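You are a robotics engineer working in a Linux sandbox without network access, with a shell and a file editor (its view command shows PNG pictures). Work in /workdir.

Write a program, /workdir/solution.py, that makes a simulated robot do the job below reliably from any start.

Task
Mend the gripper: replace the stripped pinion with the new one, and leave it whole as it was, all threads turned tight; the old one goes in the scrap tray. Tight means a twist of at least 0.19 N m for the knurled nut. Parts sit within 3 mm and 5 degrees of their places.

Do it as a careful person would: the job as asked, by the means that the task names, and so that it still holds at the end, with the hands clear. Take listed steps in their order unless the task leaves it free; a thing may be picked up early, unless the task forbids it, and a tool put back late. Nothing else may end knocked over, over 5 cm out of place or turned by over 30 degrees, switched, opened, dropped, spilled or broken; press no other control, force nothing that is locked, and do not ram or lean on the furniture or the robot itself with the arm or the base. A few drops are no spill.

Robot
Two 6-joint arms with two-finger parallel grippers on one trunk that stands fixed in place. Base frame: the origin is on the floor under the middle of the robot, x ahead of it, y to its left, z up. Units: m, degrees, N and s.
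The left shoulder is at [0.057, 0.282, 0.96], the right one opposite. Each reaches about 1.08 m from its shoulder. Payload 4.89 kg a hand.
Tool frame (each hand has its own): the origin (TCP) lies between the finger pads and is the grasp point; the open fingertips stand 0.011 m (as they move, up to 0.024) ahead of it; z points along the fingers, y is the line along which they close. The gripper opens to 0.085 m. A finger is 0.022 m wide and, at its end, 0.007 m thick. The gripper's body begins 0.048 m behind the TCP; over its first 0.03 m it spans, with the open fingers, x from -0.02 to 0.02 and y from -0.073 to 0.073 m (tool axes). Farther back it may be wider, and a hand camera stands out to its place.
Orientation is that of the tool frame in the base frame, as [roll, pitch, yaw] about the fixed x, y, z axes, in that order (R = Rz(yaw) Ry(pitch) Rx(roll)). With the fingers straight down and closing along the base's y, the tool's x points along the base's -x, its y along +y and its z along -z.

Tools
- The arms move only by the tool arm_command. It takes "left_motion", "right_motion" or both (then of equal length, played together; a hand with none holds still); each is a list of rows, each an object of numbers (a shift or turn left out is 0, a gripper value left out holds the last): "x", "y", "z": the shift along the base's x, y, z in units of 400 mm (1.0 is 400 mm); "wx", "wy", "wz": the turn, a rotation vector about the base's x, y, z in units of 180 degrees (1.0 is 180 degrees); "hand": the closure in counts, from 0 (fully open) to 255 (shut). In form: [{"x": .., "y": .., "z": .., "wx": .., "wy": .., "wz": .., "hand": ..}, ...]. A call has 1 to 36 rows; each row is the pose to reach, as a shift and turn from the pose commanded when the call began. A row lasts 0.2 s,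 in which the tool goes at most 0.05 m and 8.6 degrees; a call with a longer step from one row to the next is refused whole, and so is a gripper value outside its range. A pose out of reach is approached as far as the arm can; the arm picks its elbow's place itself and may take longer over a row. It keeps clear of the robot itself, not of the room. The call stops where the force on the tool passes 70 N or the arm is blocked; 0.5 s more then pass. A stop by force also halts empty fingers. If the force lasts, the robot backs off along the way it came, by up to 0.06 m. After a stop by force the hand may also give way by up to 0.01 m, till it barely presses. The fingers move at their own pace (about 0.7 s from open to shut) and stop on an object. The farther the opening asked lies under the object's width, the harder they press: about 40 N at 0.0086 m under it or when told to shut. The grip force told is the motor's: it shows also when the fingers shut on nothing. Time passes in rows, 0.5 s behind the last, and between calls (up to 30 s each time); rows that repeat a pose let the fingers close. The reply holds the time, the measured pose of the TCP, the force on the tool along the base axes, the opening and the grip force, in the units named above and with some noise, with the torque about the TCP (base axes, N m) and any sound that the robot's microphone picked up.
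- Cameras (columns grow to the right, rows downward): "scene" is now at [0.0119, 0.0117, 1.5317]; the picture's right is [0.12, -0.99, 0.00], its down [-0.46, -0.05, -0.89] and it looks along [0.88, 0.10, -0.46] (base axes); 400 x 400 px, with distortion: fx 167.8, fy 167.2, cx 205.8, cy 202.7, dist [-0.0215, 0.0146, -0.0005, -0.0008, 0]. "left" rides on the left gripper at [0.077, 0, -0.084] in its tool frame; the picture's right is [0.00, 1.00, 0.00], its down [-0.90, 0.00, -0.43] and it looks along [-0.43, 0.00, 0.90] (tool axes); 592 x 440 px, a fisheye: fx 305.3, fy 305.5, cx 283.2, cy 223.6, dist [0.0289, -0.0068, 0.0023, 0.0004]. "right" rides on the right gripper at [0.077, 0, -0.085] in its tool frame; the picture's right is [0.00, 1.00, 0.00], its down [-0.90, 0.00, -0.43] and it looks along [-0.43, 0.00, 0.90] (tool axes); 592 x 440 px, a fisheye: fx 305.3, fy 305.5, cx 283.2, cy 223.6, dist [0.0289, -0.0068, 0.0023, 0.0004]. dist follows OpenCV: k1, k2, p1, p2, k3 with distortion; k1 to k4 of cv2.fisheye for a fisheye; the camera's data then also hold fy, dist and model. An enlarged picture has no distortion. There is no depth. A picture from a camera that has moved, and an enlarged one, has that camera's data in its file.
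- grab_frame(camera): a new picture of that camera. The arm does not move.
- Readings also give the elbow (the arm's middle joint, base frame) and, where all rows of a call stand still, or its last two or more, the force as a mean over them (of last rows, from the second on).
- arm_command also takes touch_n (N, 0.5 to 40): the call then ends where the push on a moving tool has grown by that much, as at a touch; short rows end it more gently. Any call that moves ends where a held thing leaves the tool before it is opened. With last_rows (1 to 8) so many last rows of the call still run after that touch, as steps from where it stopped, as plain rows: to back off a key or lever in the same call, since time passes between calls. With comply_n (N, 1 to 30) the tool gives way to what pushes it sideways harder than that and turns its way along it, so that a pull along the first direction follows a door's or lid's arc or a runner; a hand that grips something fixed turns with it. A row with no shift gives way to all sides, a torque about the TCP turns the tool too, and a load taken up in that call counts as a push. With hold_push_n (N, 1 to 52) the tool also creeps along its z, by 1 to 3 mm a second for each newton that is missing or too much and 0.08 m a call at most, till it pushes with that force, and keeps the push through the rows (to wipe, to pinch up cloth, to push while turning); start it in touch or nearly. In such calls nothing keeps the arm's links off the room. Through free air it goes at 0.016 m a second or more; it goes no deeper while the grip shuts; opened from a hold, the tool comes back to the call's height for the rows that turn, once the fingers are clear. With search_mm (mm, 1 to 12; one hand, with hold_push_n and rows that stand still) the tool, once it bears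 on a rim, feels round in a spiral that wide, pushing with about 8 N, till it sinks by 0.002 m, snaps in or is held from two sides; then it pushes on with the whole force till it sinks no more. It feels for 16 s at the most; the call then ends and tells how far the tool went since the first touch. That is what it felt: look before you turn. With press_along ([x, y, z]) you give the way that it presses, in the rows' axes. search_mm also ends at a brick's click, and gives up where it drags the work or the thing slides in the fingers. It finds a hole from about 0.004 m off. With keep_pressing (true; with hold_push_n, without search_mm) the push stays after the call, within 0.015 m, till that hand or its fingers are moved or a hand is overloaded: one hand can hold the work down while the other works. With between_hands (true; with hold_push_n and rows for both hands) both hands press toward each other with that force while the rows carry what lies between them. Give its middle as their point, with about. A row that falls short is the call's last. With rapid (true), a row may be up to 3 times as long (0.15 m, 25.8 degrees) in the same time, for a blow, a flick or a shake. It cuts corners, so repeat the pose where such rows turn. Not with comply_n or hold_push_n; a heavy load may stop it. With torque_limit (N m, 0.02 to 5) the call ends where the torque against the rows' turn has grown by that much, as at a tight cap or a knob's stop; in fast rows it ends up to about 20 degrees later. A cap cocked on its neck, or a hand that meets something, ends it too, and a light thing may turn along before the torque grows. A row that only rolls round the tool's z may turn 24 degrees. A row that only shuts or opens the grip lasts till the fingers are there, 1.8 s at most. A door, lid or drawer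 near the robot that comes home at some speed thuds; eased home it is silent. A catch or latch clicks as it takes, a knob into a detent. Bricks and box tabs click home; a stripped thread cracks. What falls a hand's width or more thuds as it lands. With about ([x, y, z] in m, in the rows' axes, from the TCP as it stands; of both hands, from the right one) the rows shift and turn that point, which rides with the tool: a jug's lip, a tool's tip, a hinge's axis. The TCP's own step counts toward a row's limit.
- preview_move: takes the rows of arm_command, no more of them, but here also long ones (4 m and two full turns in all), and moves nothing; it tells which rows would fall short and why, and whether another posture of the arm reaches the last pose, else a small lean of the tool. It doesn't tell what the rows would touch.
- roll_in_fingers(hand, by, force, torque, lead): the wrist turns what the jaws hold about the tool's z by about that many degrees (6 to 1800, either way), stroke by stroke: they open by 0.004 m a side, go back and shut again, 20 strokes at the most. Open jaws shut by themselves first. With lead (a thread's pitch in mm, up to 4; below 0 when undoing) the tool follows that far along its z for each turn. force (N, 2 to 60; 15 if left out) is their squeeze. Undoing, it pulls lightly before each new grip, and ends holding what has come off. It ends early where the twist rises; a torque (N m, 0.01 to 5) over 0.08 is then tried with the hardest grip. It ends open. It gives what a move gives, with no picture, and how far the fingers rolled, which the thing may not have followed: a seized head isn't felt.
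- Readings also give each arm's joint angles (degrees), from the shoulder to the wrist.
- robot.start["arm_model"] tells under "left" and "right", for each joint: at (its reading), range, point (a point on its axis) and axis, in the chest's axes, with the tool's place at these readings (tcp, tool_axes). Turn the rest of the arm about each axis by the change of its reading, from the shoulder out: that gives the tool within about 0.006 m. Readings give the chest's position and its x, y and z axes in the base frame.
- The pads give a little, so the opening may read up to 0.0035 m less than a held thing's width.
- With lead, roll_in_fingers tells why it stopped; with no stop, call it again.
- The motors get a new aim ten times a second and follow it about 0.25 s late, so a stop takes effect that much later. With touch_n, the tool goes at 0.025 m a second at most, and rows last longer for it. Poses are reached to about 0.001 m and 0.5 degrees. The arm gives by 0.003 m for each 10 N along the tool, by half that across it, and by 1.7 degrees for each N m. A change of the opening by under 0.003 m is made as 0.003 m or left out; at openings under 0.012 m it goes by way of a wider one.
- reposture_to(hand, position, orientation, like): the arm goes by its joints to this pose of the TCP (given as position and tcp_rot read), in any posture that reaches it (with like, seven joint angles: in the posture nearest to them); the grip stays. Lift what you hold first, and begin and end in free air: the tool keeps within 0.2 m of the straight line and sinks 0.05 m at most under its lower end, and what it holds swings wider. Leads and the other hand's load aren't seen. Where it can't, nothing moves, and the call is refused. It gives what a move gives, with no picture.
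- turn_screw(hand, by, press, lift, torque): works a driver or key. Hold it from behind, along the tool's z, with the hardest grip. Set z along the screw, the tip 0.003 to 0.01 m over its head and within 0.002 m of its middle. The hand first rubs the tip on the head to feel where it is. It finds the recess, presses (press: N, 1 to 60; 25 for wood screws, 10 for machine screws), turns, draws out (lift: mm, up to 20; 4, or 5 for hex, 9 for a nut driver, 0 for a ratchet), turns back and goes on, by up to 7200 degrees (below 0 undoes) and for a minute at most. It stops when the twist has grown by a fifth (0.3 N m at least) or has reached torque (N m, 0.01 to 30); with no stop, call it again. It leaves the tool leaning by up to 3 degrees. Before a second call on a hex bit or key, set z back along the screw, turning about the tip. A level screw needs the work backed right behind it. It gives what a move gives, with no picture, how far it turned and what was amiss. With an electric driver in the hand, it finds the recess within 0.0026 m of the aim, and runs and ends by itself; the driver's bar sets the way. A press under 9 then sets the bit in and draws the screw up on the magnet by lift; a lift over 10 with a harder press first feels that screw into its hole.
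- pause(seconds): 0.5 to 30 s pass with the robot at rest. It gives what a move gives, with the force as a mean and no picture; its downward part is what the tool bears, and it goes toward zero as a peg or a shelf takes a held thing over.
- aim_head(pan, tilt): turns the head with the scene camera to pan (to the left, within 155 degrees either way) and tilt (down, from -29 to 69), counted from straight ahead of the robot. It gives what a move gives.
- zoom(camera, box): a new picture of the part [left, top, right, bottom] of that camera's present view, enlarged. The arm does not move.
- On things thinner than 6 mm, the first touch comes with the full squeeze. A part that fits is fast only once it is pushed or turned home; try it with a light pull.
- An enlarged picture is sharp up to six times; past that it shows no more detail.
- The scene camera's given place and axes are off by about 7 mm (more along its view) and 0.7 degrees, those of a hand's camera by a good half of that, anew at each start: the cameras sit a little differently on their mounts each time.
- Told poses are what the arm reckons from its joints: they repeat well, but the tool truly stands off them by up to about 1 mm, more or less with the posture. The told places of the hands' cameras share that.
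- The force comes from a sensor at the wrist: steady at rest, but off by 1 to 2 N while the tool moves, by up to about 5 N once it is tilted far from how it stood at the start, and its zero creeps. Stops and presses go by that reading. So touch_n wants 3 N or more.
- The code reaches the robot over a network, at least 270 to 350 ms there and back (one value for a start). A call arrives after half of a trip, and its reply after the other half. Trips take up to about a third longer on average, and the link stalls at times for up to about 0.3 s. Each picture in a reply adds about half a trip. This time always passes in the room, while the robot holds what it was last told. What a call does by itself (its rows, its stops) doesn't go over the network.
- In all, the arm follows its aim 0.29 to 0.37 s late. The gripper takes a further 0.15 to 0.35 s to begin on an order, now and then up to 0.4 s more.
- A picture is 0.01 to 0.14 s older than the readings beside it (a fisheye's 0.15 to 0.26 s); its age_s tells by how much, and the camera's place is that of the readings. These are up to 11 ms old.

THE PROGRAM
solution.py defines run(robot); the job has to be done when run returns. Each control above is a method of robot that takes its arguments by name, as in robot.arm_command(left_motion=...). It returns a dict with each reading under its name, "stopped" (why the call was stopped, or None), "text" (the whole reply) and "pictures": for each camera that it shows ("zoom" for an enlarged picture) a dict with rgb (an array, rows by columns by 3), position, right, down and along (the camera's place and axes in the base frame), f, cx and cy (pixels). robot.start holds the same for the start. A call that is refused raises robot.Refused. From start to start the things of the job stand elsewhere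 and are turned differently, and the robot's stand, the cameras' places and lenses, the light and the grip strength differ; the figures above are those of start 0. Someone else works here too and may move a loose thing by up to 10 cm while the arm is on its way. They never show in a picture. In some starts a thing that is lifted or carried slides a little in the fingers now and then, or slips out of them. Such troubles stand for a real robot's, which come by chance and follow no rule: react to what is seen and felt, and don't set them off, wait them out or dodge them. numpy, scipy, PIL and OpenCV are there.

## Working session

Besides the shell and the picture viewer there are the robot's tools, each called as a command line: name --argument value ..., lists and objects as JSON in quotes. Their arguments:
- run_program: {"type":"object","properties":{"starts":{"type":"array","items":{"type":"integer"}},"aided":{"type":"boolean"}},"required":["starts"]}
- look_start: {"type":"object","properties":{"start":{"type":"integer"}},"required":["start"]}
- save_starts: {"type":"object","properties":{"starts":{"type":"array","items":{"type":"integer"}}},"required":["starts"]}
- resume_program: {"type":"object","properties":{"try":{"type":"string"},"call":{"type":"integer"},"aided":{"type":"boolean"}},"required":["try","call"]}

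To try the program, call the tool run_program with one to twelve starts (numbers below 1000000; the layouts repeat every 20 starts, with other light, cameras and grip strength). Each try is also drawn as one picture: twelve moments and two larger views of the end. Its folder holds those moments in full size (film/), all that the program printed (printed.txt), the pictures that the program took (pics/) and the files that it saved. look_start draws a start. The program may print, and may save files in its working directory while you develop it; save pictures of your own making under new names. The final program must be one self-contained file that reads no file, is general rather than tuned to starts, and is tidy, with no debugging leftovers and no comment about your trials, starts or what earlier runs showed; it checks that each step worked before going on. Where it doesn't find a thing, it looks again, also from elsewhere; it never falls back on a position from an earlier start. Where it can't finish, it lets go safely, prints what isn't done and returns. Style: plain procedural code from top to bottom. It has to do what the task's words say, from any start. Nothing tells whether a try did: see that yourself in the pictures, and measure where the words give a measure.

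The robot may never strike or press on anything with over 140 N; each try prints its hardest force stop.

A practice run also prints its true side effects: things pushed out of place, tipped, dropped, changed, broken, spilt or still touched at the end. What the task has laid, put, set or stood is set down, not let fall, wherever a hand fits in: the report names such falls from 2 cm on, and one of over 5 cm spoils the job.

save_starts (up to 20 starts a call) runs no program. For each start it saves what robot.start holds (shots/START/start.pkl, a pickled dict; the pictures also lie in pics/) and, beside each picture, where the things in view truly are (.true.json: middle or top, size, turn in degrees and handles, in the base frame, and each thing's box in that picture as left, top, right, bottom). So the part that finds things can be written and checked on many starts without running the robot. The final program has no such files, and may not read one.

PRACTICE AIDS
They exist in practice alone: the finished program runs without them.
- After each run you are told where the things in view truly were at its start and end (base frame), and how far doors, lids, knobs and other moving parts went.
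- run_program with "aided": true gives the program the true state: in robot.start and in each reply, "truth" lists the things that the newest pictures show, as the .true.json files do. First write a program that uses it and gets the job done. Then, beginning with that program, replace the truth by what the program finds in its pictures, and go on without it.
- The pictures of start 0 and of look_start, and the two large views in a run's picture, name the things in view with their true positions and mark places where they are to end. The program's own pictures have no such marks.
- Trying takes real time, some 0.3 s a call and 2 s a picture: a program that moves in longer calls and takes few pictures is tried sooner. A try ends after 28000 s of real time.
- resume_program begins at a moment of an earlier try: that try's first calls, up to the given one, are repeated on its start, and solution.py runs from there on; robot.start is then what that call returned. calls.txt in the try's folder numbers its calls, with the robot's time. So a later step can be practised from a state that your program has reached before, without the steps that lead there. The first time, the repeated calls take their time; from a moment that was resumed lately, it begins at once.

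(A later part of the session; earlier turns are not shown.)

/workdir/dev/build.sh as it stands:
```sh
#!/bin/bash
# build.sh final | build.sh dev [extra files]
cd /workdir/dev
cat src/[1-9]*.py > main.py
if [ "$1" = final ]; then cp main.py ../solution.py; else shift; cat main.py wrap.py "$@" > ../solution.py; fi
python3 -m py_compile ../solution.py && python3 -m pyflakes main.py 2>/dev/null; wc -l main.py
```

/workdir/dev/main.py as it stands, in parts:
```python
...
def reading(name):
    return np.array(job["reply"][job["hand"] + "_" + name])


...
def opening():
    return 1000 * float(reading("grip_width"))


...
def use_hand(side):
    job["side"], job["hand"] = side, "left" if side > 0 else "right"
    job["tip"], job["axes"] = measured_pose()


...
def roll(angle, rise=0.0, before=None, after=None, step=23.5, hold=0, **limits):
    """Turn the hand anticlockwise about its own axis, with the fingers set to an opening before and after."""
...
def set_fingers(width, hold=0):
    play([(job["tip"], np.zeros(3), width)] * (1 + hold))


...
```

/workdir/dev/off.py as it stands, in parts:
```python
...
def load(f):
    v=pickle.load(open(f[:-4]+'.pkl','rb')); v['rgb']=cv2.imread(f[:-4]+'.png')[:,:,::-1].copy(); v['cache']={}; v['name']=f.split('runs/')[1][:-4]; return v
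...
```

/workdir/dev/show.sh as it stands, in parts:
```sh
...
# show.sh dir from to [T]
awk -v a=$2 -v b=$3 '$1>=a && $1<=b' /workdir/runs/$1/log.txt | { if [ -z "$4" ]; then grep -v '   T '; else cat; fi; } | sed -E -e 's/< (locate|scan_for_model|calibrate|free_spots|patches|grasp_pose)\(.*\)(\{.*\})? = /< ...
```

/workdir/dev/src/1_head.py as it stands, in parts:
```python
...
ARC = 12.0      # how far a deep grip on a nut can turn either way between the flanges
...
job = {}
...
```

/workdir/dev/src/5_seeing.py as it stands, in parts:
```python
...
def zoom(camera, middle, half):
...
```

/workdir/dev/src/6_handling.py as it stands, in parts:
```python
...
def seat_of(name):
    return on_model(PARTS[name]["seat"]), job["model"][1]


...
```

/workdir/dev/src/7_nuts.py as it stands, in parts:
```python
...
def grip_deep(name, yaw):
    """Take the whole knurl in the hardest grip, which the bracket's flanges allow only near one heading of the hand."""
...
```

View /workdir/runs/013_start17/film.png

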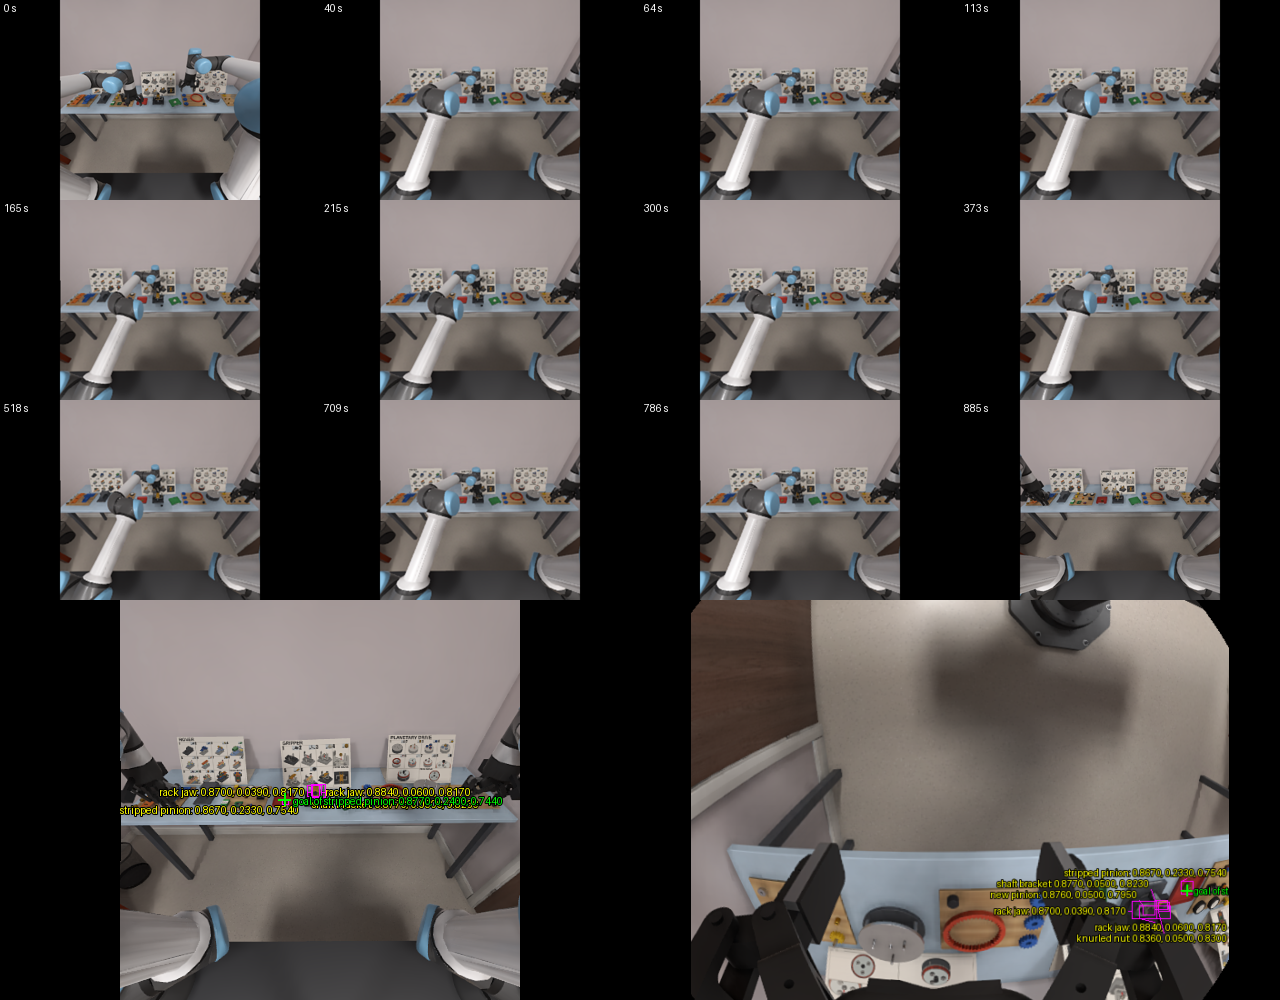

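```bash
cd /workdir; for d in runs/013_*; do echo == $d; grep -E '< (tighten|feel_nut_top|check_grasp|seen_on_peg|probe|calibrate)|END|  !' $d/log.txt | sed -E 's/< probe.* = /P/; s/< calibrate.* = /C/; s/ +/ /g; s/< //; s/^ ?[0-9.]+ //' | tr '\n' ';' ; echo; done
```

```text
== runs/013_start1
C0.791;feel_nut_top = -0.4;C0.786;check_grasp = True;P-0.0998;P0.2;P1.6;seen_on_peg = True;check_grasp = True;P-0.0998;P1.3;seen_on_peg = True;check_grasp = True;P0.1;P1.2;seen_on_peg = True;check_grasp = True;P1.2;tighten = 0.313;feel_nut_top = 3.53e-05;check_grasp = True;P1.1;tighten = 0.213;tighten = 0.31;feel_nut_top = 0.1;END mount [2.85,1.63,-2.56,-0.07,-0.02,-0.65,-1.46] table 739.5999999999999 real 1226 cpu 11;
== runs/013_start17
C0.846;feel_nut_top = -0.3;C0.851;check_grasp = True;P0.0556;P0.356;P1.66;seen_on_peg = True;check_grasp = True;P0.4;P1;seen_on_peg = True;check_grasp = True;P0.6;P2;seen_on_peg = True;check_grasp = True;P1.47;tighten = 0.0467;tighten = 0.303;feel_nut_top = 0.038;check_grasp = True;P0.8;tighten = 0.163;tighten = 0.137;tighten = 0.353;feel_nut_top = -2.49e-07;END mount [0.55,-2.7,-5.23,0.08,-0.1,-0.0,-1.67] table 739.7000359448464 real 1301 cpu 11;
== runs/013_start3
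C0.82;feel_nut_top = -0.7;C0.831;check_grasp = True;P-0.7;P1.5;P-0.000324;seen_on_peg = True;check_grasp = True;P-0.2;P0.9;seen_on_peg = True;check_grasp = True;P-0.4;P1.2;seen_on_peg = True;check_grasp = True;P1.1;tighten = 0.317;feel_nut_top = -0.3;check_grasp = True;P0.9;tighten = 0.357;feel_nut_top = -0.2;END mount [0.44,-3.53,0.96,0.25,-0.04,0.86,-1.06] table 739.3003235029607 real 1102 cpu 11;
== runs/013_start7
C0.845;feel_nut_top = 0.1;C0.843;check_grasp = True;P-0.5;P-0.4;P1.1;seen_on_peg = True;check_grasp = True;P-0.5;P1;seen_on_peg = True;check_grasp = True;P0.1;P1.5;seen_on_peg = True;check_grasp = True;P0.8;tighten = 0.347;feel_nut_top = -0.1;check_grasp = True;P1.3;tighten = 0.347;feel_nut_top = -0.2;END mount [-0.78,1.58,3.55,-0.08,-0.17,-0.22,-1.55] table 740.1000359448464 real 1076 cpu 11;
```

```bash
cd /workdir; awk '/> screw_on/{n++} n>=1' runs/013_start17/log.txt | grep -vE '   T |< locate|LOOK' | sed -E 's/\[[0-9.]+, [0-9.]+, ([0-9.]+)\] e \[[^]]*\]/z\1/; s/, /,/g; s/ +/ /g; s/stopped in row/stop/' | cut -c1-125 | awk 'NR>12' | head -175
```

```text
 475.7 . screw_on 1 z835.1 R(-24.0,5.7) j6 -9 F [0.01,1.33,1.3] Tz -0.01 w 31.5 g 0.0 
 476.9 . screw_on 1 z835.9 R(-23.4,5.7) j6 -9 F [-0.2,1.1,0.6] Tz -0.01 w 31.5 g 0.0 
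 479.7 . sweep 8 z836.4 R(153.2,5.8) j6 168 F [0.2,1.2,0.9] Tz -0.02 w 31.5 g 0.1 
 484.9 . sweep 17 z834.3 R(177.1,5.7) j6 -168 F [-0.1,1.2,0.8] Tz -0.01 w 32.5 g 0.2 
 488.8 . sweep 15 z836.6 R(153.1,5.8) j6 168 F [0.1,1.0,0.4] Tz -0.02 w 32.5 g 0.1 
 493.9 . sweep 17 z834.3 R(177.0,5.7) j6 -168 F [0.4,1.6,0.4] Tz -0.03 w 31.9 g 0.1 
 498.0 . sweep 15 z834.5 R(152.9,5.8) j6 168 F [0.3,1.3,0.8] Tz -0.02 w 31.9 g 0.0 
 504.2 . sweep 17 z832.9 R(176.9,5.5) j6 -168 F [0.5,1.4,0.4] Tz -0.03 w 31.9 g 0.0 
 508.4 . sweep 15 z834.0 R(153.0,5.5) j6 168 F [0.3,1.4,0.7] Tz -0.02 w 31.9 g 0.0 
 513.9 . sweep 17 z833.0 R(177.0,5.7) j6 -168 F [-0.1,1.5,0.3] Tz -0.04 w 31.9 g 0.0 
 517.9 . sweep 15 z833.4 R(153.3,5.6) j6 168 F [0.7,1.8,0.8] Tz -0.01 w 31.9 g 0.1 
 523.2 . sweep 17 z833.2 R(176.9,5.7) j6 -168 F [0.7,1.3,0.4] Tz 0.0 w 31.9 g 0.1 
 527.3 . sweep 15 z833.5 R(153.2,5.6) j6 168 F [0.6,1.3,-0.2] Tz -0.03 w 31.9 g 0.1 
 534.2 . sweep 17 z833.1 R(177.1,5.5) j6 -168 F [0.6,1.9,1.0] Tz -0.02 w 31.9 g 0.1 
 538.2 . sweep 15 z834.1 R(153.4,5.7) j6 168 F [0.1,1.5,1.2] Tz -0.01 w 31.9 g 0.0 
 542.0 . sweep 17 z837.7 R(15.3,5.6) j6 30 F [0.3,1.4,0.3] Tz -0.02 w 22.8 g 0.2 stop 8 (left hand): the held thing left the 
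 543.5 . sweep 1 z837.7 R(15.3,5.5) j6 30 F [0.3,1.35,0.7] Tz -0.01 w 31.5 g 0.1 
 543.5 > tighten(far nut)
 543.5 > grip_deep(far nut,12)
 544.7 . grip_deep 1 z834.7 R(12.4,5.4) j6 27 F [0.5,1.6,0.5] Tz -0.02 w 31.5 g 0.0 
 546.4 . grip_deep 4 z828.3 R(12.4,5.4) j6 27 F [0.2,1.5,1.0] Tz -0.01 w 31.5 g 0.1 
 548.4 . grip_deep 2 z828.7 R(12.5,5.4) j6 27 F [0.52,1.56,1.26] Tz 0.01 w 24.9 g 42.3 
 548.4 < grip_deep = -0.01
 550.1 . tighten 3 z828.8 R(8.7,5.2) j6 24 F [0.41,1.34,1.01] Tz 0.02 w 24.9 g 41.5 
 551.6 . tighten 3 z828.8 R(4.7,5.1) j6 20 F [-0.03,1.42,1.87] Tz 0.02 w 24.9 g 42.2 
 553.1 . tighten 3 z828.8 R(0.7,5.4) j6 16 F [1.06,1.36,1.16] Tz 0.02 w 24.3 g 41.5 
 554.6 . tighten 3 z828.8 R(-3.7,5.2) j6 11 F [-0.9,1.89,0.63] Tz 0.0 w 24.3 g 41.9 
 556.2 . tighten 3 z828.7 R(-7.7,5.5) j6 7 F [1.07,1.33,1.17] Tz 0.0 w 24.3 g 41.4 
 557.7 . tighten 3 z828.8 R(-11.5,5.2) j6 3 F [0.0,1.36,0.82] Tz 0.01 w 24.3 g 41.2 
 559.2 . tighten 1 z828.6 R(-11.5,5.7) j6 3 F [0.83,1.04,0.67] Tz -0.02 w 32.5 g 0.0 
 559.2 > grip_deep(far nut,12)
 560.9 . grip_deep 4 z834.6 R(12.4,5.5) j6 27 F [0.0,1.3,0.8] Tz -0.01 w 32.5 g 0.1 
 562.6 . grip_deep 4 z828.2 R(12.3,5.5) j6 27 F [0.4,1.3,1.2] Tz -0.02 w 32.5 g 0.0 
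 564.3 . grip_deep 2 z828.3 R(12.2,5.6) j6 27 F [-0.14,1.28,1.36] Tz -0.03 w 25.3 g 41.8 
 564.3 < grip_deep = -0.02
 565.9 . tighten 3 z828.4 R(8.4,5.3) j6 23 F [-0.14,1.55,1.17] Tz 0.01 w 25.3 g 42.0 
 567.4 . tighten 3 z828.4 R(4.4,5.2) j6 19 F [-1.18,1.99,1.1] Tz -0.01 w 25.3 g 41.7 
 569.1 . tighten 3 z828.4 R(0.5,5.5) j6 15 F [-0.54,1.41,1.15] Tz 0.0 w 24.9 g 41.9 
 570.7 . tighten 3 z828.4 R(-3.4,5.3) j6 11 F [-0.59,1.67,1.01] Tz 0.02 w 24.9 g 42.3 
 572.2 . tighten 3 z828.4 R(-7.3,5.1) j6 8 F [-1.19,1.85,0.89] Tz 0.03 w 24.9 g 41.2 
 573.7 . tighten 3 z828.5 R(-11.2,5.3) j6 4 F [-0.62,1.58,1.16] Tz 0.03 w 24.9 g 42.1 
 575.2 . tighten 1 z828.5 R(-11.8,5.3) j6 3 F [-0.33,1.11,0.77] Tz -0.02 w 31.5 g 0.1 
 575.2 < tighten = 0.0467
 576.4 . sweep 1 z833.5 R(-11.7,5.3) j6 3 F [0.3,1.3,0.7] Tz -0.03 w 31.5 g 0.0 
 579.0 . sweep 8 z834.3 R(153.6,5.7) j6 168 F [0.5,1.0,0.5] Tz -0.02 w 31.5 g 0.1 
 580.6 . sweep 17 z836.6 R(137.8,5.7) j6 153 F [-2.5,1.6,4.6] Tz 0.0 w 22.4 g 1.5 stop 4 (left hand): the torque grew by the 
 582.7 . sweep 1 z836.3 R(138.3,5.7) j6 153 F [0.4,1.18,0.83] Tz -0.03 w 31.5 g 0.1 
 582.7 > tighten(far nut)
 582.7 > grip_deep(far nut,12)
 584.8 . move 6 z833.9 R(13.1,5.5) j6 28 F [0.4,1.1,0.3] Tz -0.03 w 31.5 g 0.1 
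 585.9 . grip_deep 1 z831.8 R(13.4,5.5) j6 28 F [0.6,1.3,0.4] Tz -0.02 w 31.5 g 0.0 
 587.6 . grip_deep 4 z825.7 R(13.4,5.5) j6 28 F [0.1,1.5,1.1] Tz -0.02 w 31.5 g 0.1 
 589.5 . grip_deep 2 z825.6 R(13.4,5.5) j6 28 F [-0.51,2.91,1.2] Tz -0.01 w 25.3 g 42.1 
 589.5 < grip_deep = -0.02
 591.1 . tighten 3 z825.5 R(9.7,5.0) j6 25 F [0.36,4.31,0.84] Tz 0.1 w 25.3 g 42.0 
 592.6 . tighten 3 z825.5 R(5.7,5.4) j6 20 F [1.23,1.76,1.06] Tz 0.1 w 25.3 g 41.9 
 594.2 . tighten 3 z825.4 R(1.5,5.2) j6 16 F [1.6,0.81,0.86] Tz 0.13 w 25.3 g 42.1 
 595.7 . tighten 3 z825.4 R(-2.1,5.5) j6 13 F [0.8,0.66,1.54] Tz 0.21 w 25.3 g 40.9 
 597.2 . tighten 3 z825.2 R(-6.0,5.2) j6 9 F [1.15,0.28,0.91] Tz 0.21 w 24.9 g 42.0 
 598.8 . tighten 3 z825.1 R(-10.2,5.5) j6 5 F [0.48,0.75,1.49] Tz 0.25 w 24.9 g 41.4 
 600.3 . tighten 1 z825.3 R(-10.4,5.5) j6 4 F [0.13,1.28,1.15] Tz -0.03 w 31.5 g 0.0 
 600.3 > grip_deep(far nut,12)
 601.9 . grip_deep 3 z831.7 R(13.6,5.3) j6 28 F [0.1,1.8,-0.4] Tz -0.04 w 31.5 g 0.1 
 603.6 . grip_deep 4 z825.6 R(13.5,5.3) j6 28 F [-0.1,0.9,0.5] Tz -0.01 w 31.5 g 0.1 
 605.3 . grip_deep 2 z825.6 R(13.5,5.2) j6 28 F [-0.26,2.18,0.93] Tz 0.0 w 25.3 g 41.6 
 605.3 < grip_deep = -0.01
 606.8 . tighten 3 z825.3 R(9.6,5.3) j6 24 F [0.09,2.17,1.3] Tz 0.1 w 24.9 g 41.5 
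 608.3 . tighten 3 z825.0 R(5.7,5.3) j6 20 F [-2.18,1.27,1.85] Tz 0.13 w 24.9 g 41.8 
 609.9 . tighten 3 z824.8 R(1.9,5.3) j6 17 F [-2.45,0.95,1.23] Tz 0.2 w 24.3 g 41.6 
 611.4 . tighten 3 z824.6 R(-2.2,5.1) j6 13 F [-1.3,-0.23,0.94] Tz 0.26 w 24.3 g 41.8 
 613.0 . tighten 3 z824.5 R(-6.0,5.2) j6 9 F [-2.76,0.07,0.99] Tz 0.32 w 24.3 g 42.1 
 614.5 . tighten 3 z824.4 R(-10.1,5.3) j6 5 F [-3.11,0.79,0.57] Tz 0.3 w 24.3 g 42.2 
 616.4 . tighten 1 z824.4 R(-10.1,5.2) j6 5 F [0.07,1.73,0.23] Tz -0.04 w 31.9 g 0.2 
 616.4 < tighten = 0.303
 617.5 . screw_on 1 z845.0 R(-10.6,5.2) j6 4 F [0.0,1.6,0.2] Tz -0.04 w 31.9 g 0.0 
 617.5 > feel_nut_top(far nut)
 618.9 . feel_nut_top 2 z848.7 R(-22.3,5.4) j6 -8 F [0.5,1.3,1.0] Tz -0.03 w 15.2 g 0.0 
 621.6 . feel_nut_top 19 z838.2 R(-22.3,5.4) j6 -8 F [0.3,1.5,1.1] Tz -0.02 w 15.2 g 0.0 stop 10 (left hand): the force on th
 623.1 . feel_nut_top 3 z838.0 R(-22.3,5.5) j6 -8 F [0.48,1.42,3.8] Tz -0.02 w 15.2 g 0.1 
 624.3 . feel_nut_top 1 z842.8 R(-22.3,5.4) j6 -8 F [0.6,1.9,-0.2] Tz -0.02 w 15.2 g 0.0 
 624.3 < feel_nut_top = 0.038
 624.3 > bring(near nut,screw_on)
 624.3 > find(near nut)
 624.3 > inspect(near nut,[779.5,5.81,739.7],R(0.2,0.0))
 624.3 < grasp_pose(near nut,[779.5,5.81,739.7],R(0.2,0.0)) = ([779.5,5.81,745.2],R(0.4,0.0))
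 625.6 . rise 2 z873.7 R(-22.3,7.3) j6 -8 F [0.6,1.4,0.0] Tz -0.02 w 15.2 g 0.1 
 627.3 . travel 4 z874.6 R(0.4,0.3) j6 21 F [0.6,1.3,0.1] Tz 0.0 w 35.2 g 0.1 
 629.0 . travel 4 z784.9 R(0.3,0.2) j6 21 F [-0.1,0.7,0.6] Tz -0.01 w 35.2 g 0.1 
 629.0 < floor_under(v037_inspect,[779.5,5.81,739.7]) = 0
 629.0 < has_colour(v037_inspect,near nut,[779.29,6.45,739.7]) = True
 629.0 < inspect = True
 629.0 > pick_up(near nut)
 629.0 < grasp_pose(near nut,[779.29,6.45,739.7],R(0.2,0.0)) = ([779.29,6.45,745.2],R(0.4,0.0))
 630.8 . pick_up 1 z761.7 R(0.3,0.2) j6 21 F [0.3,0.9,0.2] Tz -0.01 w 35.2 g 0.1 
 632.7 . pick_up 5 z744.7 R(0.3,0.2) j6 21 F [0.1,1.0,0.8] Tz 0.0 w 35.2 g 0.1 
 634.4 . take_hold 2 z744.8 R(0.3,0.2) j6 21 F [0.33,0.95,0.85] Tz 0.01 w 24.9 g 24.5 
 636.4 . rise 5 z874.4 R(0.3,0.2) j6 21 F [0.0,1.2,0.1] Tz -0.02 w 24.9 g 24.0 
 636.4 > screw_on(near nut)
 636.4 > view_model((-41,0,83),-26,R(0.0,0.0))
 638.3 . travel 5 z874.1 R(-25.5,0.1) j6 -9 F [0.2,0.3,0.1] Tz 0.0 w 24.9 g 24.1 
 638.3 > check_grasp()
 638.3 < check_grasp = True
 638.3 > onto_peg(near nut,R(-25.4,0.0))
 640.6 . onto_peg 2 z846.3 R(-25.5,0.1) j6 -9 F [-0.2,0.9,0.7] Tz 0.01 w 24.9 g 24.8 
 642.4 . onto_peg 4 z839.0 R(-25.5,0.1) j6 -9 F [0.1,1.2,0.6] Tz 0.0 w 24.9 g 24.5 
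 643.5 . onto_peg 1 z838.1 R(-25.5,0.1) j6 -9 F [0.4,0.9,0.4] Tz 0.0 w 24.9 g 24.7 
 645.4 . probe 5 z834.0 R(-25.5,0.1) j6 -9 F [-0.15,1.34,2.96] Tz -0.02 w 24.9 g 23.8 
 645.4 < probe([835.92,50.7,827.7],R(-25.4,0.0)) = 0.8
 645.4 < onto_peg = [835.92,50.7,823.05]
 646.9 . screw_on 1 z832.8 R(-25.5,0.0) j6 -9 F [0.35,0.65,1.66] Tz 0.0 w 31.5 g 0.1 
 648.0 . screw_on 1 z833.0 R(-25.5,0.0) j6 -9 F [0.3,0.6,0.7] Tz -0.01 w 31.5 g 0.1 
 650.6 . sweep 8 z833.3 R(151.6,0.2) j6 168 F [0.1,0.8,0.2] Tz -0.01 w 31.5 g 0.0 
 655.5 . sweep 17 z831.2 R(175.5,0.3) j6 -168 F [0.6,0.8,0.5] Tz 0.0 w 31.9 g 0.1 
 659.4 . sweep 15 z833.6 R(151.5,0.3) j6 168 F [-0.2,0.8,0.4] Tz -0.01 w 31.9 g 0.1 
 664.5 . sweep 17 z831.4 R(175.6,0.3) j6 -168 F [0.3,1.2,0.7] Tz 0.01 w 31.9 g 0.1 
 668.7 . sweep 15 z831.4 R(151.4,0.1) j6 168 F [0.2,0.6,0.0] Tz 0.0 w 31.9 g 0.1 
 673.6 . sweep 17 z830.5 R(175.4,0.1) j6 -168 F [0.3,0.7,0.4] Tz 0.0 w 32.5 g 0.0 
 677.5 . sweep 15 z831.1 R(151.7,0.1) j6 168 F [0.5,1.2,0.3] Tz 0.0 w 32.5 g 0.1 
 682.5 . sweep 17 z830.4 R(175.5,0.2) j6 -168 F [0.4,0.9,0.1] Tz -0.01 w 32.5 g 0.1 
 686.6 . sweep 15 z831.4 R(151.6,0.1) j6 168 F [0.0,1.0,0.0] Tz -0.01 w 32.5 g 0.0 
 691.6 . sweep 17 z830.4 R(175.4,0.0) j6 -168 F [0.3,0.5,0.2] Tz -0.01 w 32.5 g 0.2 
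 695.5 . sweep 15 z831.5 R(151.8,0.1) j6 168 F [0.4,1.5,0.1] Tz -0.01 w 32.5 g 0.0 
 701.0 . sweep 17 z830.8 R(175.6,0.1) j6 -168 F [0.9,0.5,0.5] Tz -0.02 w 32.5 g 0.1 
 704.9 . sweep 15 z831.6 R(151.5,0.2) j6 168 F [0.3,1.2,0.1] Tz -0.01 w 32.5 g 0.1 
 709.4 . sweep 17 z831.3 R(-42.7,0.0) j6 -26 F [0.4,1.1,0.4] Tz -0.04 w 24.3 g 7.2 stop 11 (left hand): the torque grew by th
 710.7 . sweep 1 z831.3 R(-42.7,0.0) j6 -26 F [0.52,1.07,0.32] Tz -0.01 w 31.9 g 0.1 
 710.7 > tighten(near nut)
 710.7 > grip_deep(near nut,12)
 713.0 . grip_deep 7 z832.4 R(12.6,0.1) j6 29 F [0.5,0.9,0.2] Tz -0.02 w 31.9 g 0.0 
 714.7 . grip_deep 4 z825.9 R(12.7,0.1) j6 29 F [0.5,1.1,0.4] Tz -0.03 w 31.9 g 0.0 
 716.6 . grip_deep 2 z826.2 R(12.7,0.1) j6 29 F [0.86,-0.09,0.47] Tz -0.02 w 24.9 g 42.0 
 716.6 < grip_deep = -0.03
 718.2 . tighten 3 z826.2 R(9.0,0.1) j6 26 F [0.43,0.13,0.46] Tz 0.11 w 24.9 g 41.5 
 719.8 . tighten 3 z826.1 R(4.8,0.1) j6 21 F [0.65,0.71,1.11] Tz 0.07 w 24.9 g 42.2 
 721.3 . tighten 3 z826.0 R(0.8,0.1) j6 17 F [0.8,0.59,0.68] Tz 0.19 w 24.9 g 42.1 
 722.8 . tighten 3 z826.0 R(-3.1,0.1) j6 13 F [0.82,1.15,0.63] Tz 0.1 w 24.9 g 41.9 
 724.4 . tighten 3 z826.0 R(-7.0,0.1) j6 10 F [0.65,1.04,0.71] Tz 0.19 w 24.9 g 42.1 
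 725.9 . tighten 3 z825.9 R(-10.9,0.1) j6 6 F [0.42,1.08,0.55] Tz 0.16 w 24.9 g 41.6 
 727.4 . tighten 1 z825.9 R(-11.1,0.1) j6 6 F [0.48,1.19,0.12] Tz -0.01 w 31.5 g 0.1 
 727.4 > grip_deep(near nut,12)
 729.1 . grip_deep 4 z832.3 R(12.6,0.2) j6 29 F [0.8,1.1,-0.3] Tz -0.02 w 31.5 g 0.1 
 730.9 . grip_deep 4 z825.7 R(12.4,0.1) j6 29 F [0.4,1.0,0.5] Tz -0.01 w 31.5 g 0.0 
 732.8 . grip_deep 2 z826.6 R(13.0,0.1) j6 30 F [0.39,1.59,0.7] Tz -0.07 w 24.9 g 42.1 
 732.8 < grip_deep = -0.01
 734.3 . tighten 3 z826.5 R(9.2,0.3) j6 26 F [0.48,1.36,2.56] Tz 0.18 w 24.9 g 42.1 
 735.8 . tighten 3 z826.5 R(4.9,0.1) j6 21 F [0.34,1.01,0.76] Tz 0.07 w 24.9 g 42.1 
 737.3 . tighten 3 z826.4 R(0.7,0.1) j6 17 F [0.38,0.94,0.53] Tz 0.06 w 24.3 g 41.8 
 738.9 . tighten 3 z826.4 R(-2.8,0.1) j6 14 F [0.57,1.31,0.52] Tz 0.11 w 23.9 g 42.4 
 740.4 . tighten 3 z826.4 R(-6.7,0.1) j6 10 F [0.71,1.48,0.16] Tz 0.15 w 24.3 g 41.9 
 742.0 . tighten 3 z826.4 R(-10.6,0.1) j6 6 F [0.65,0.87,0.22] Tz 0.32 w 24.3 g 42.0 
 743.5 . tighten 1 z826.4 R(-11.3,0.1) j6 5 F [0.46,0.94,0.04] Tz -0.01 w 32.5 g 0.1 
 743.5 > grip_deep(near nut,12)
 745.2 . grip_deep 4 z833.1 R(12.6,0.3) j6 29 F [0.5,0.9,-0.4] Tz -0.03 w 32.5 g 0.1 
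 746.9 . grip_deep 4 z826.1 R(12.5,0.2) j6 29 F [0.2,1.4,0.7] Tz -0.02 w 32.5 g 0.1 
 748.9 . grip_deep 2 z826.3 R(12.5,0.1) j6 29 F [0.21,1.16,0.89] Tz -0.01 w 24.9 g 41.7 
 748.9 < grip_deep = -0.02
 750.4 . tighten 3 z826.3 R(9.2,0.3) j6 26 F [0.39,1.16,0.82] Tz 0.23 w 24.9 g 41.7 
 752.0 . tighten 3 z826.2 R(5.2,0.3) j6 22 F [0.35,1.21,0.33] Tz 0.2 w 24.9 g 41.5 
 753.5 . tighten 3 z826.2 R(1.0,0.3) j6 18 F [0.28,1.06,0.13] Tz 0.14 w 24.9 g 42.1 
 755.0 . tighten 3 z826.2 R(-3.0,0.3) j6 14 F [0.18,1.37,0.2] Tz 0.11 w 24.3 g 42.6 
 756.5 . tighten 3 z826.2 R(-7.0,0.3) j6 10 F [0.57,0.97,0.5] Tz 0.17 w 24.3 g 41.5 
 758.0 . tighten 3 z826.2 R(-10.7,0.3) j6 6 F [0.58,1.35,0.46] Tz 0.2 w 24.3 g 41.6 
 760.0 . tighten 1 z826.2 R(-11.4,0.3) j6 5 F [0.64,1.42,0.17] Tz -0.02 w 32.5 g 0.1 
 760.0 > grip_deep(near nut,12)
 761.6 . grip_deep 4 z832.8 R(12.8,0.2) j6 29 F [0.4,0.8,0.2] Tz -0.03 w 32.5 g 0.1 
 763.4 . grip_deep 4 z825.9 R(12.7,0.2) j6 29 F [-0.1,1.2,0.3] Tz -0.03 w 32.5 g 0.0 
 765.1 . grip_deep 2 z826.2 R(12.7,0.3) j6 29 F [0.32,0.5,0.68] Tz -0.02 w 24.9 g 41.7 
 765.1 < grip_deep = -0.03
 766.6 . tighten 3 z826.1 R(9.2,0.2) j6 26 F [0.79,0.79,0.31] Tz 0.33 w 24.9 g 41.8 
 768.2 . tighten 3 z826.1 R(5.3,0.2) j6 22 F [0.09,1.12,0.59] Tz 0.29 w 24.9 g 41.9 
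 769.8 . tighten 3 z826.0 R(1.2,0.2) j6 18 F [0.33,0.8,0.59] Tz 0.04 w 24.9 g 41.7 
 771.3 . tighten 3 z826.0 R(-2.9,0.2) j6 14 F [0.38,1.1,0.51] Tz 0.15 w 24.9 g 42.0 
 772.9 . tighten 3 z826.0 R(-6.9,0.2) j6 10 F [0.39,0.98,0.57] Tz 0.07 w 24.3 g 42.2 
 774.5 . tighten 3 z826.0 R(-10.7,0.2) j6 6 F [0.37,0.8,0.87] Tz 0.18 w 23.9 g 41.8 
 776.0 . tighten 1 z826.0 R(-11.4,0.3) j6 5 F [0.26,0.95,0.57] Tz -0.02 w 32.5 g 0.1 
```

```bash
cd /workdir; cat > dev/tz.py <<'E'
import sys,re
for d in sys.argv[1:]:
    print('==',d); out=''
    for l in open(d+'/log.txt'):
        if '> screw_on' in l or '> unscrew' in l: out+='\n'+l.split('>')[1].strip()+': '
        m=re.search(r'\. (\w+) \d+ \[.*?, ([\d.]+)\] e .* R\((\S+),.*j6 (\S+) F .* Tz (\S+) w (\S+) g (\S+) ?(.*)',l)
        if m:
            n,z,yaw,j6,tz,w,g,st=m.groups()
            if n=='tighten' and float(g)>10: out+='%d '%round(100*float(tz))
            if n=='grip_deep' and float(g)>10: out+='[z%s w%s g%.0f %d] '%(z[1:],w,float(g),round(100*float(tz)))
            if n=='sweep' and 'stop' in st: out+='S(%s,%s) '%(j6,'left' if 'left the' in st else 'tq')
            elif n=='sweep' and abs(abs(float(j6))-168)<2 and ' 17 ' in l: out+='s'
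        if '< tighten' in l: out+='=> '+l.split('=')[1].strip()+'\n     '
    print(out)
E
python3 dev/tz.py runs/013_*; grep -n 'T knurled' runs/013_start17/log.txt | awk '{$1="";print}' | tr -s ' ' | tr '\n' ';' | sed 's/T knurled nut//g' | cut -c1-2500
```

```text
== runs/013_start1

unscrew(near nut): [z26.1 w24.3 g43 3] [z26.3 w24.8 g43 -1] sssssss
unscrew(far nut): [z25.9 w24.3 g43 0] [z25.6 w24.8 g42 -3] sssssss
screw_on(far nut): ssssssS(-7,tq) [z26.4 w24.8 g43 -2] 4 8 9 8 17 16 [z26.4 w24.3 g43 11] 24 20 32 39 => 0.313
     
screw_on(near nut): ssssssS(23,tq) [z26.6 w24.8 g43 -1] 0 6 6 13 8 11 [z26.7 w24.3 g43 4] 14 15 33 18 21 35 [z26.4 w24.8 g43 6] 31 24 7 10 30 26 [z26.0 w24.8 g43 -1] 33 21 14 8 14 42 => 0.213
     S(152,tq) [z25.9 w24.8 g43 9] 30 25 18 12 9 27 [z26.6 w24.8 g43 4] 30 33 8 19 0 27 [z26.1 w24.3 g43 1] 22 22 23 19 20 15 [z25.9 w24.3 g43 11] 32 36 25 => 0.31
     
== runs/013_start17

unscrew(near nut): [z26.3 w24.3 g42 1] [z26.0 w24.9 g42 2] sssssss
unscrew(far nut): [z28.3 w24.3 g42 0] [z27.9 w24.9 g42 3] sssssss
screw_on(far nut): ssssssS(30,left) [z28.7 w24.9 g42 1] 2 2 2 0 0 1 [z28.3 w25.3 g42 -3] 1 -1 0 2 3 3 => 0.0467
     S(153,tq) [z25.6 w25.3 g42 -1] 10 10 13 21 21 25 [z25.6 w25.3 g42 0] 10 13 20 26 32 30 => 0.303
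     
screw_on(near nut): ssssssS(-26,tq) [z26.2 w24.9 g42 -2] 11 7 19 10 19 16 [z26.6 w24.9 g42 -7] 18 7 6 11 15 32 [z26.3 w24.9 g42 -1] 23 20 14 11 17 20 [z26.2 w24.9 g42 -2] 33 29 4 15 7 18 => 0.163
     S(151,tq) [z26.2 w24.9 g42 12] 37 23 5 14 -5 10 [z25.9 w24.3 g42 6] 31 12 10 23 14 1 [z26.3 w24.3 g42 1] 42 19 19 21 11 13 [z26.0 w24.3 g42 6] 36 19 15 20 9 6 => 0.137
     S(167,tq) [z26.2 w23.9 g42 -5] 39 41 20 => 0.353
     
== runs/013_start3

unscrew(near nut): [z25.7 w24.5 g43 0] [z25.8 w24.8 g43 0] sssssss
unscrew(far nut): [z25.8 w24.5 g44 -1] [z25.7 w24.8 g44 0] sssssss
screw_on(far nut): ssssssS(-26,tq) [z26.1 w24.8 g44 8] 8 9 22 15 31 26 [z26.0 w24.8 g44 6] 25 14 14 11 30 37 [z25.7 w24.8 g44 5] 35 24 16 10 12 28 [z26.4 w24.8 g45 4] 43 34 18 => 0.317
     
screw_on(near nut): ssssssS(-10,tq) [z25.9 w24.8 g44 2] 10 12 19 13 14 12 [z26.0 w24.5 g44 12] 18 37 28 45 => 0.357
     
== runs/013_start7

unscrew(near nut): [z26.3 w24.5 g44 -4] [z26.9 w24.8 g43 -1] sssssss
unscrew(far nut): [z27.2 w24.5 g44 0] [z26.9 w24.8 g44 2] sssssss
screw_on(far nut): ssssssS(-20,tq) [z26.4 w24.8 g44 1] 10 12 12 16 11 21 [z26.5 w24.8 g44 -4] 16 15 22 34 33 40 => 0.347
     
screw_on(near nut): ssssssS(-11,tq) [z26.3 w24.5 g44 -2] 7 9 13 4 16 23 [z27.0 w24.5 g44 11] 22 24 34 43 => 0.347
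     
 6.9  [836, 50, 830] yaw -90.0 tilt 0; 6.9  [918, 50, 830] yaw -90.0 tilt 0; 14.1  [836, 50, 830] yaw -90.0 tilt 0; 14.1  [918, 50, 830] yaw -90.0 tilt 0; 17.0  [836, 50, 830] yaw -90.0 tilt 0; 17.0  [918, 50, 830] yaw -90.0 tilt 0; 21.9  [836, 50, 830] yaw -90.0 tilt 0; 21.9  [918, 50, 830] yaw -90.0 tilt 0; 26.6  [836, 50, 830] yaw -90.0 tilt 0; 26.6  [918, 50, 830] yaw -90.0 tilt 0; 30.5  [836, 50, 830] yaw -90.0 tilt 0; 30.5  [918, 50, 830] yaw -90.0 tilt 0; 46.3  [836, 50, 830] yaw -90.0 tilt 0; 46.3  [918, 50, 830] yaw -90.0 tilt 0; 50.1  [836, 50, 830] yaw -90.0 tilt 0; 50.1  [918, 50, 830] yaw -90.0 tilt 0; 146.0  [818, 27, 877] yaw 157.0 tilt 0; 146.0  [918, 50, 830] yaw -90.0 tilt 0; 159.8  [780, 6, 747] yaw 157.0 tilt 0; 159.8  [918, 50, 830] yaw -90.0 tilt 0; 257.0  [780, 6, 747] yaw 157.0 tilt 0; 257.0  [817, 51, 875] yaw 132.0 tilt 0; 270.5  [780, 6, 747] yaw 157.0 tilt 0; 270.5  [785, 60, 747] yaw 132.0 tilt 0; 281.9  [780, 6, 747] yaw 157.0 tilt 0; 281.9  [785, 60, 747] yaw 132.0 tilt 0; 297.5  [780, 6, 747] yaw 157.0 tilt 0; 297.5  [785, 60, 747] yaw 132.0 tilt 0; 310.8  [780, 6, 747] yaw 157.0 tilt 0; 310.8  [785, 60, 747] yaw 132.0 tilt 0; 326.1  [780, 6, 747] yaw 157.0 tilt 0; 326.1  [785, 60, 747] yaw 132.0 tilt 0; 339.8  [780, 6, 747] yaw 157.0 tilt 0; 339.8  [785, 60, 747] yaw 132.0 tilt 0; 353.8  [780, 6, 747] yaw 157.0 tilt 0; 353.8  [785, 60, 747] yaw 132.0 tilt 0; 357.9  [780, 6, 747] yaw 157.0 tilt 0; 357.9  [785, 60, 747] yaw 132.0 tilt 0; 368.0  [780, 6, 747] yaw 157.0 tilt 0; 368.0  [785, 60, 747] yaw 132.0 tilt 0; 368.0  [780, 6, 747] yaw 157.0 tilt 0; 368.0  [785, 60, 747] yaw 132.0 tilt 0; 388.3  [780, 6, 747] yaw 157.0 tilt 0; 388.3  [785, 60, 747] yaw 132.0 tilt 0; 388.3  [780, 6, 747] yaw 157.0 tilt 0; 388.3  [785, 60, 747] yaw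 132.0 tilt 0; 394.6  [780, 6, 747] yaw 157.0 tilt 0; 394.6  [785, 60, 747] yaw 132.0 tilt 0; 405.8  [780, 6, 747] yaw 157.0 tilt 0; 405.8  [785, 60, 747] yaw 132.0 tilt 0; 405.8  [780, 6, 747] yaw 157.0 tilt 0; 405.8  [785, 60, 747] yaw 132.0 tilt 0; 420.6  [780, 6, 747] yaw 157.0 tilt 0; 420.6  [785, 60, 747] yaw 132.0 tilt 0; 420.6  [780, 6, 747] yaw 157.0 tilt 0; 420.6  [785, 60, 747] yaw 132.0 tilt 0; 427.1  [780, 6, 747] yaw 157.0 tilt 0; 427.1  [785, 60, 747] yaw 132.0 tilt 0; 437.5  [780, 6, 747] yaw 157.0 tilt 0; 437.5  [785, 60, 747] yaw 132.0 tilt 0; 437.5  [780, 6, 747] yaw 157.0 tilt 0; 437.5  [785, 60, 747] yaw 132.0 tilt 0; 452.4  [780, 6, 747] yaw 157.0 tilt 0; 452.4  [785, 60, 747
```

```bash
cd /workdir; grep -n -A3 'screw_on(near nut)' runs/013_start1/log.txt | head -3; awk '/> screw_on\(near/{n++} n>=1' runs/013_start1/log.txt | grep -m1 -B3 -A4 '> tighten' | cut -c1-150; sed -n '1,2p' runs/013_start1/calls.txt | cut -c1-200; awk '{print}' runs/013_start1/calls.txt | grep -E ' 6[5-9][0-9]\.' | cut -c1-70 | head -20; ls runs/013_start1 | tail -8; cat dev/e9.py | head -40
```

```text
773: 611.3  > screw_on(near nut)
774- 611.3   > view_model((-41,0,83),-27.9,R(-0.0,0.0))
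775- 613.3    . travel 5 [735.6, 51.3, 874.6] e [0.2, 0.2, 0.0] R(-28.4,0.1) j6 -10 F [-0.8, -0.5, -1.0] Tz -0.02 w 24.3 g 25.1  
 684.4   . sweep 15 [736.1, 49.7, 831.4] e [0.4, -0.0, -0.2] R(149.2,0.1) j6 168 F [0.0, -0.8, -0.7] Tz -0.04 w 32.3 g 0.1  
 688.1   . sweep 17 [735.6, 49.9, 831.0] e [-0.1, 0.1, 0.3] R(4.3,0.3) j6 23 F [-0.1, -0.5, -0.3] Tz -0.08 w 24.0 g 6.4 stopped in row 9 (left hand): 
 689.5   . sweep 1 [735.6, 49.9, 831.0] e [0.0, 0.0, -0.0] R(4.6,0.3) j6 23 F [-0.02, -0.55, -0.5] Tz -0.02 w 32.0 g 0.0  
 689.5   > tighten(near nut)
 689.5    > grip_deep(near nut,12)
 690.7     . grip_deep 1 [735.6, 50.0, 833.0] e [-0.1, 0.2, 0.4] R(11.8,0.2) j6 31 F [-0.6, -0.8, -1.1] Tz -0.02 w 32.0 g 0.1  
 692.5     . grip_deep 4 [735.7, 49.8, 826.4] e [-0.0, 0.0, 0.3] R(11.8,0.2) j6 31 F [-0.6, -0.5, -0.2] Tz -0.01 w 32.0 g 0.0  
 694.3     . grip_deep 2 [735.7, 49.9, 826.6] e [-0.0, 0.1, 0.5] R(11.8,0.2) j6 30 F [-0.55, -0.38, -0.01] Tz -0.01 w 24.8 g 43.0  
1 2.5 s arm_command
2 5.3 s arm_command
305 653.9 s arm_command
306 659.1 s arm_command
307 663.0 s arm_command
308 668.9 s arm_command
309 672.9 s arm_command
310 680.4 s arm_command
311 684.4 s arm_command
312 688.1 s arm_command
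313 689.5 s arm_command
314 690.7 s arm_command
315 692.5 s arm_command
316 694.3 s arm_command
317 695.9 s arm_command
318 697.5 s arm_command
319 699.0 s arm_command
v036_check_grasp.pkl
v036_check_grasp.png
v037_inspect.pkl
v037_inspect.png
v038_view_model.pkl
v038_view_model.png
v039_check_grasp.pkl
v039_check_grasp.png
def run(robot):
    note(robot.start, ['left','right'])
    T = {t['name']:np.array(t.get('centre',t.get('top'))) for t in robot.start['truth']}
    G = T['shaft bracket']*[1,1,0]
    H = 'left' if G[1]>0.02 else 'right'
    O = 'right' if H=='left' else 'left'
    s = 1 if H=='left' else -1
    move(robot,O,[0.45,-0.5*s,1.1],DOWN)
    def pin(r):
        for t in r.get('truth') or []:
            if t['name']=='new pinion': return t
    last=[None]
    def L(tag, r):
        t=pin(r)
        if t is None: print(tag,'unseen',r['stopped']); return r
        p,R=pose(H)
        rel=np.round((np.array(t['centre'])-tipof(H))@R*1000,1)
        spin=(t['yaw']-r[H+'_tcp_rot'][2])%360
        print(tag,'t%.0f'%r['clock'],t['centre'],'rel',rel.tolist(),'spin %.0f'%spin,'tilt',t['tilt'],'w',r[H+'_grip_width'],'g',r[H+'_gripper_force'],r['stopped'] or '',[l for l in r['text'].split('\n') if not l.startswith(('chest','head','left','right','clock','stopped'))] or '')
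        return r
    p=T['new pinion'].copy()
    spots=[G+[-0.10,-0.05,0.74],G+[-0.10,0.08,0.74],G+[-0.10,-0.03,0.74],G+[-0.10,0.05,0.74],G+[-0.10,-0.04,0.74]]
    for k,sp in enumerate(spots):
        for tries in range(3):
            yaw=bearing(H,p); tilt=lean(H,p+[0,0,0.05],yaw); R=frame(yaw,tilt)
            go(robot,H,[p[0]-0.02,p[1],0.87],R,grip=0.034)
            go(robot,H,p+[0,0,0.04],R)
            t=pin(robot.grab_frame(camera=H))
            if t is None:
                t=pin(robot.grab_frame(camera='scene'))
                if t is None: print('lost'); return
            q=np.array(t['centre']); d=np.linalg.norm(q-p); p=q
            if t['tilt']>10: print('TIPPED',t); return
            if d<0.004: break
            print('MOVED',d,t)
        go(robot,H,p+[0,0,0.003],step=0.02)
        L('grip%d'%k,grip(robot,H,0.0 if k%2==0 else 0.012,1))
        ok=True
        for tag,tip,Rr,st in (('lift',p+[0,0,0.02],R,0.01),('up',[p[0]-0.02,p[1],0.875],R,0.03),('over',G+[-0.03,0,0.875],frame(-90*s),0.04),('away',sp+[0,0,0.135],frame(0),0.04),('down',sp+[0,0,0.025],frame(0),0.03),('set',sp+[0,0,0.0125],frame(0),0.005)):
            r=L(' '+tag,go(robot,H,tip,Rr,step=st))
```

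```bash
cd /workdir; cat > dev/restore.py <<'E'

def restore(robot, pkl):
    v = _pk.load(open(pkl, 'rb')) if isinstance(pkl, str) else pkl
    job.clear(); job.update(v['job'])
    class _RB:
        start = dict(robot.start, pictures=_START_PICS)
        def __getattr__(self, n): return getattr(robot, n)
    job.update(robot=_RB(), reply=robot.start)
    use_hand(job['side'])
_START_PICS = {k: dict(rgb=np.zeros((440, 592, 3), np.uint8), cx=283.2, cy=223.6, f=305.3) for k in ('left', 'right')}
def truth_now(point=None):
    r = job['robot'].zoom(camera=job['hand'], box=[150, 100, 450, 400]) if point is None else job['robot'].grab_frame(camera=point)
    return r.get('truth') or []
def nut_truth(name):
    s = seat_of(name)[0]
    ts = [t for t in truth_now() if 'nut' in t['name'] and np.hypot(1000 * t['centre'][0] - s[0], 1000 * t['centre'][1] - s[1]) < 10]
    return ts[0]['yaw'] if ts else None
E
python3 - <<'E'
import pickle,base64,zlib
v=pickle.load(open('/workdir/runs/013_start1/v039_check_grasp.pkl','rb'))
b=base64.b64encode(zlib.compress(pickle.dumps({'job':v['job']}))).decode()
open('/workdir/dev/state1.py','w').write("\nimport base64 as _b64, zlib as _zl\nSTATE=_pk.loads(_zl.decompress(_b64.b64decode(%r)))\n"%b)
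E
cat > dev/x1.py <<'E'

def run(robot):
    restore(robot, STATE); job['held'] = None; job['fitted'].add('near nut'); name = 'near nut'
    print('yaw', nut_truth(name))
    for arc in range(3):
        zero = grip_deep(name, ARC); out = 'arc %d z%.2f: %.2f@%s |' % (arc, zero, reading('torque')[2], nut_truth(name))
        for k in range(8):
            roll(-3, hold=1)
            t = [reading('torque')[2]]
            for _ in range(3):
                job['reply'] = robot.pause(seconds=0.5); t.append(reading('torque')[2])
            out += ' %s@%s w%.1f;' % (','.join('%d' % round(100 * x) for x in t), nut_truth(name), opening())
        set_fingers(32)
        print(out, 'open', nut_truth(name))
E
dev/build.sh dev restore.py state1.py x1.py
```

```text
1067 main.py
```

resume_program --try "013_start1" --call 313 --aided true

```text
start 1: the program ran to its end; ended at 862 s after 139 calls; force stops 0; side effects: none; picture: runs/014_start1/film.png
truly, at the start (base frame, m): rack jaw middle [0.784, 0.06, 0.817], turned -90.0 degrees; rack jaw middle [0.77, 0.04, 0.817], turned 90.0 degrees; new pinion middle [0.766, -0.104, 0.754], turned -86.0 degrees; shaft bracket middle [0.777, 0.05, 0.823], turned -90.0 degrees; knurled nut middle [0.736, 0.05, 0.83], turned -90.0 degrees; knurled nut middle [0.818, 0.05, 0.83], turned -90.0 degrees; stripped pinion middle [0.777, 0.049, 0.795], turned 0.0 degrees; grip scrap top [0.777, 0.24, 0.744], turned -90.0 degrees; motor driver middle [0.722, 0.425, 0.758], turned -90.0 degrees; range sensor middle [0.792, 0.38, 0.763], turned -90.0 degrees; scrap tray middle [0.777, 0.24, 0.749], turned -90.0 degrees; control board middle [0.737, 0.495, 0.758], turned -90.0 degrees; planet gear middle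 [0.727, -0.267, 0.755], turned -90.0 degrees; beacon middle [0.807, 0.47, 0.762], turned -90.0 degrees; rover wheel middle [0.882, 0.377, 0.756], turned -90.0 degrees; module board middle [0.807, 0.47, 0.744], turned -90.0 degrees
truly, at the end (base frame, m): rack jaw middle [0.784, 0.061, 0.817], turned -90.0 degrees; rack jaw middle [0.769, 0.04, 0.817], turned 90.0 degrees; new pinion middle [0.777, 0.05, 0.795], turned -180.0 degrees; shaft bracket middle [0.777, 0.051, 0.823], turned -91.0 degrees; knurled nut middle [0.736, 0.05, 0.83], turned 96.0 degrees; knurled nut middle [0.818, 0.05, 0.83], turned 107.0 degrees; stripped pinion middle [0.768, 0.232, 0.754], turned 76.0 degrees; grip scrap top [0.777, 0.24, 0.744], turned -90.0 degrees; gripper body middle [0.777, 0.05, 0.785], turned -90.0 degrees; spares tray middle [0.766, -0.104, 0.749], turned -86.0 degrees; scrap tray middle [0.777, 0.24, 0.749], turned -90.0 degrees; leaflet middle [0.985, 0.095, 0.873], turned -90.0 degrees; planet gear middle [0.727, -0.267, 0.755], turned -90.0 degrees; planet gear middle [0.807, -0.267, 0.755], turned -90.0 degrees; range sensor middle [0.792, 0.38, 0.763], turned -90.0 degrees; planet gear middle [0.887, -0.267, 0.755], turned -90.0 degrees
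yaw 140.0
arc 0 z-0.01: -0.03@140.0 | 9,6,6,5@137.0 w24.8; 6,-8,-2,-3@134.0 w24.8; 8,-6,-3,-6@132.0 w24.8; 8,3,-2,-2@129.0 w24.3; 13,1,-4,-4@128.0 w24.3; 10,-1,-9,-7@125.0 w24.3; 14,4,-6,2@123.0 w24.3; 15,6,-8,-6@121.0 w24.3; open 121.0
arc 1 z-0.01: -0.01@121.0 | 18,17,12,7@117.0 w24.3; 27,12,19,9@114.0 w24.3; 31,13,18,17@111.0 w24.3; 18,11,5,21@108.0 w24.3; 30,22,7,10@106.0 w24.3; 47,19,19,26@103.0 w24.3; 52,6,24,14@100.0 w24.3; 56,8,26,15@98.0 w24.3; open 98.0
arc 2 z0.01: 0.09@98.0 | 37,16,11,17@97.0 w24.8; 16,5,3,-13@97.0 w24.8; 14,11,-10,-15@97.0 w24.8; 16,3,-7,2@97.0 w24.8; 14,1,-2,-5@97.0 w24.3; 21,9,-9,-15@97.0 w24.3; 25,12,9,-3@96.0 w24.0; 34,11,5,24@96.0 w24.3; open 96.0
```

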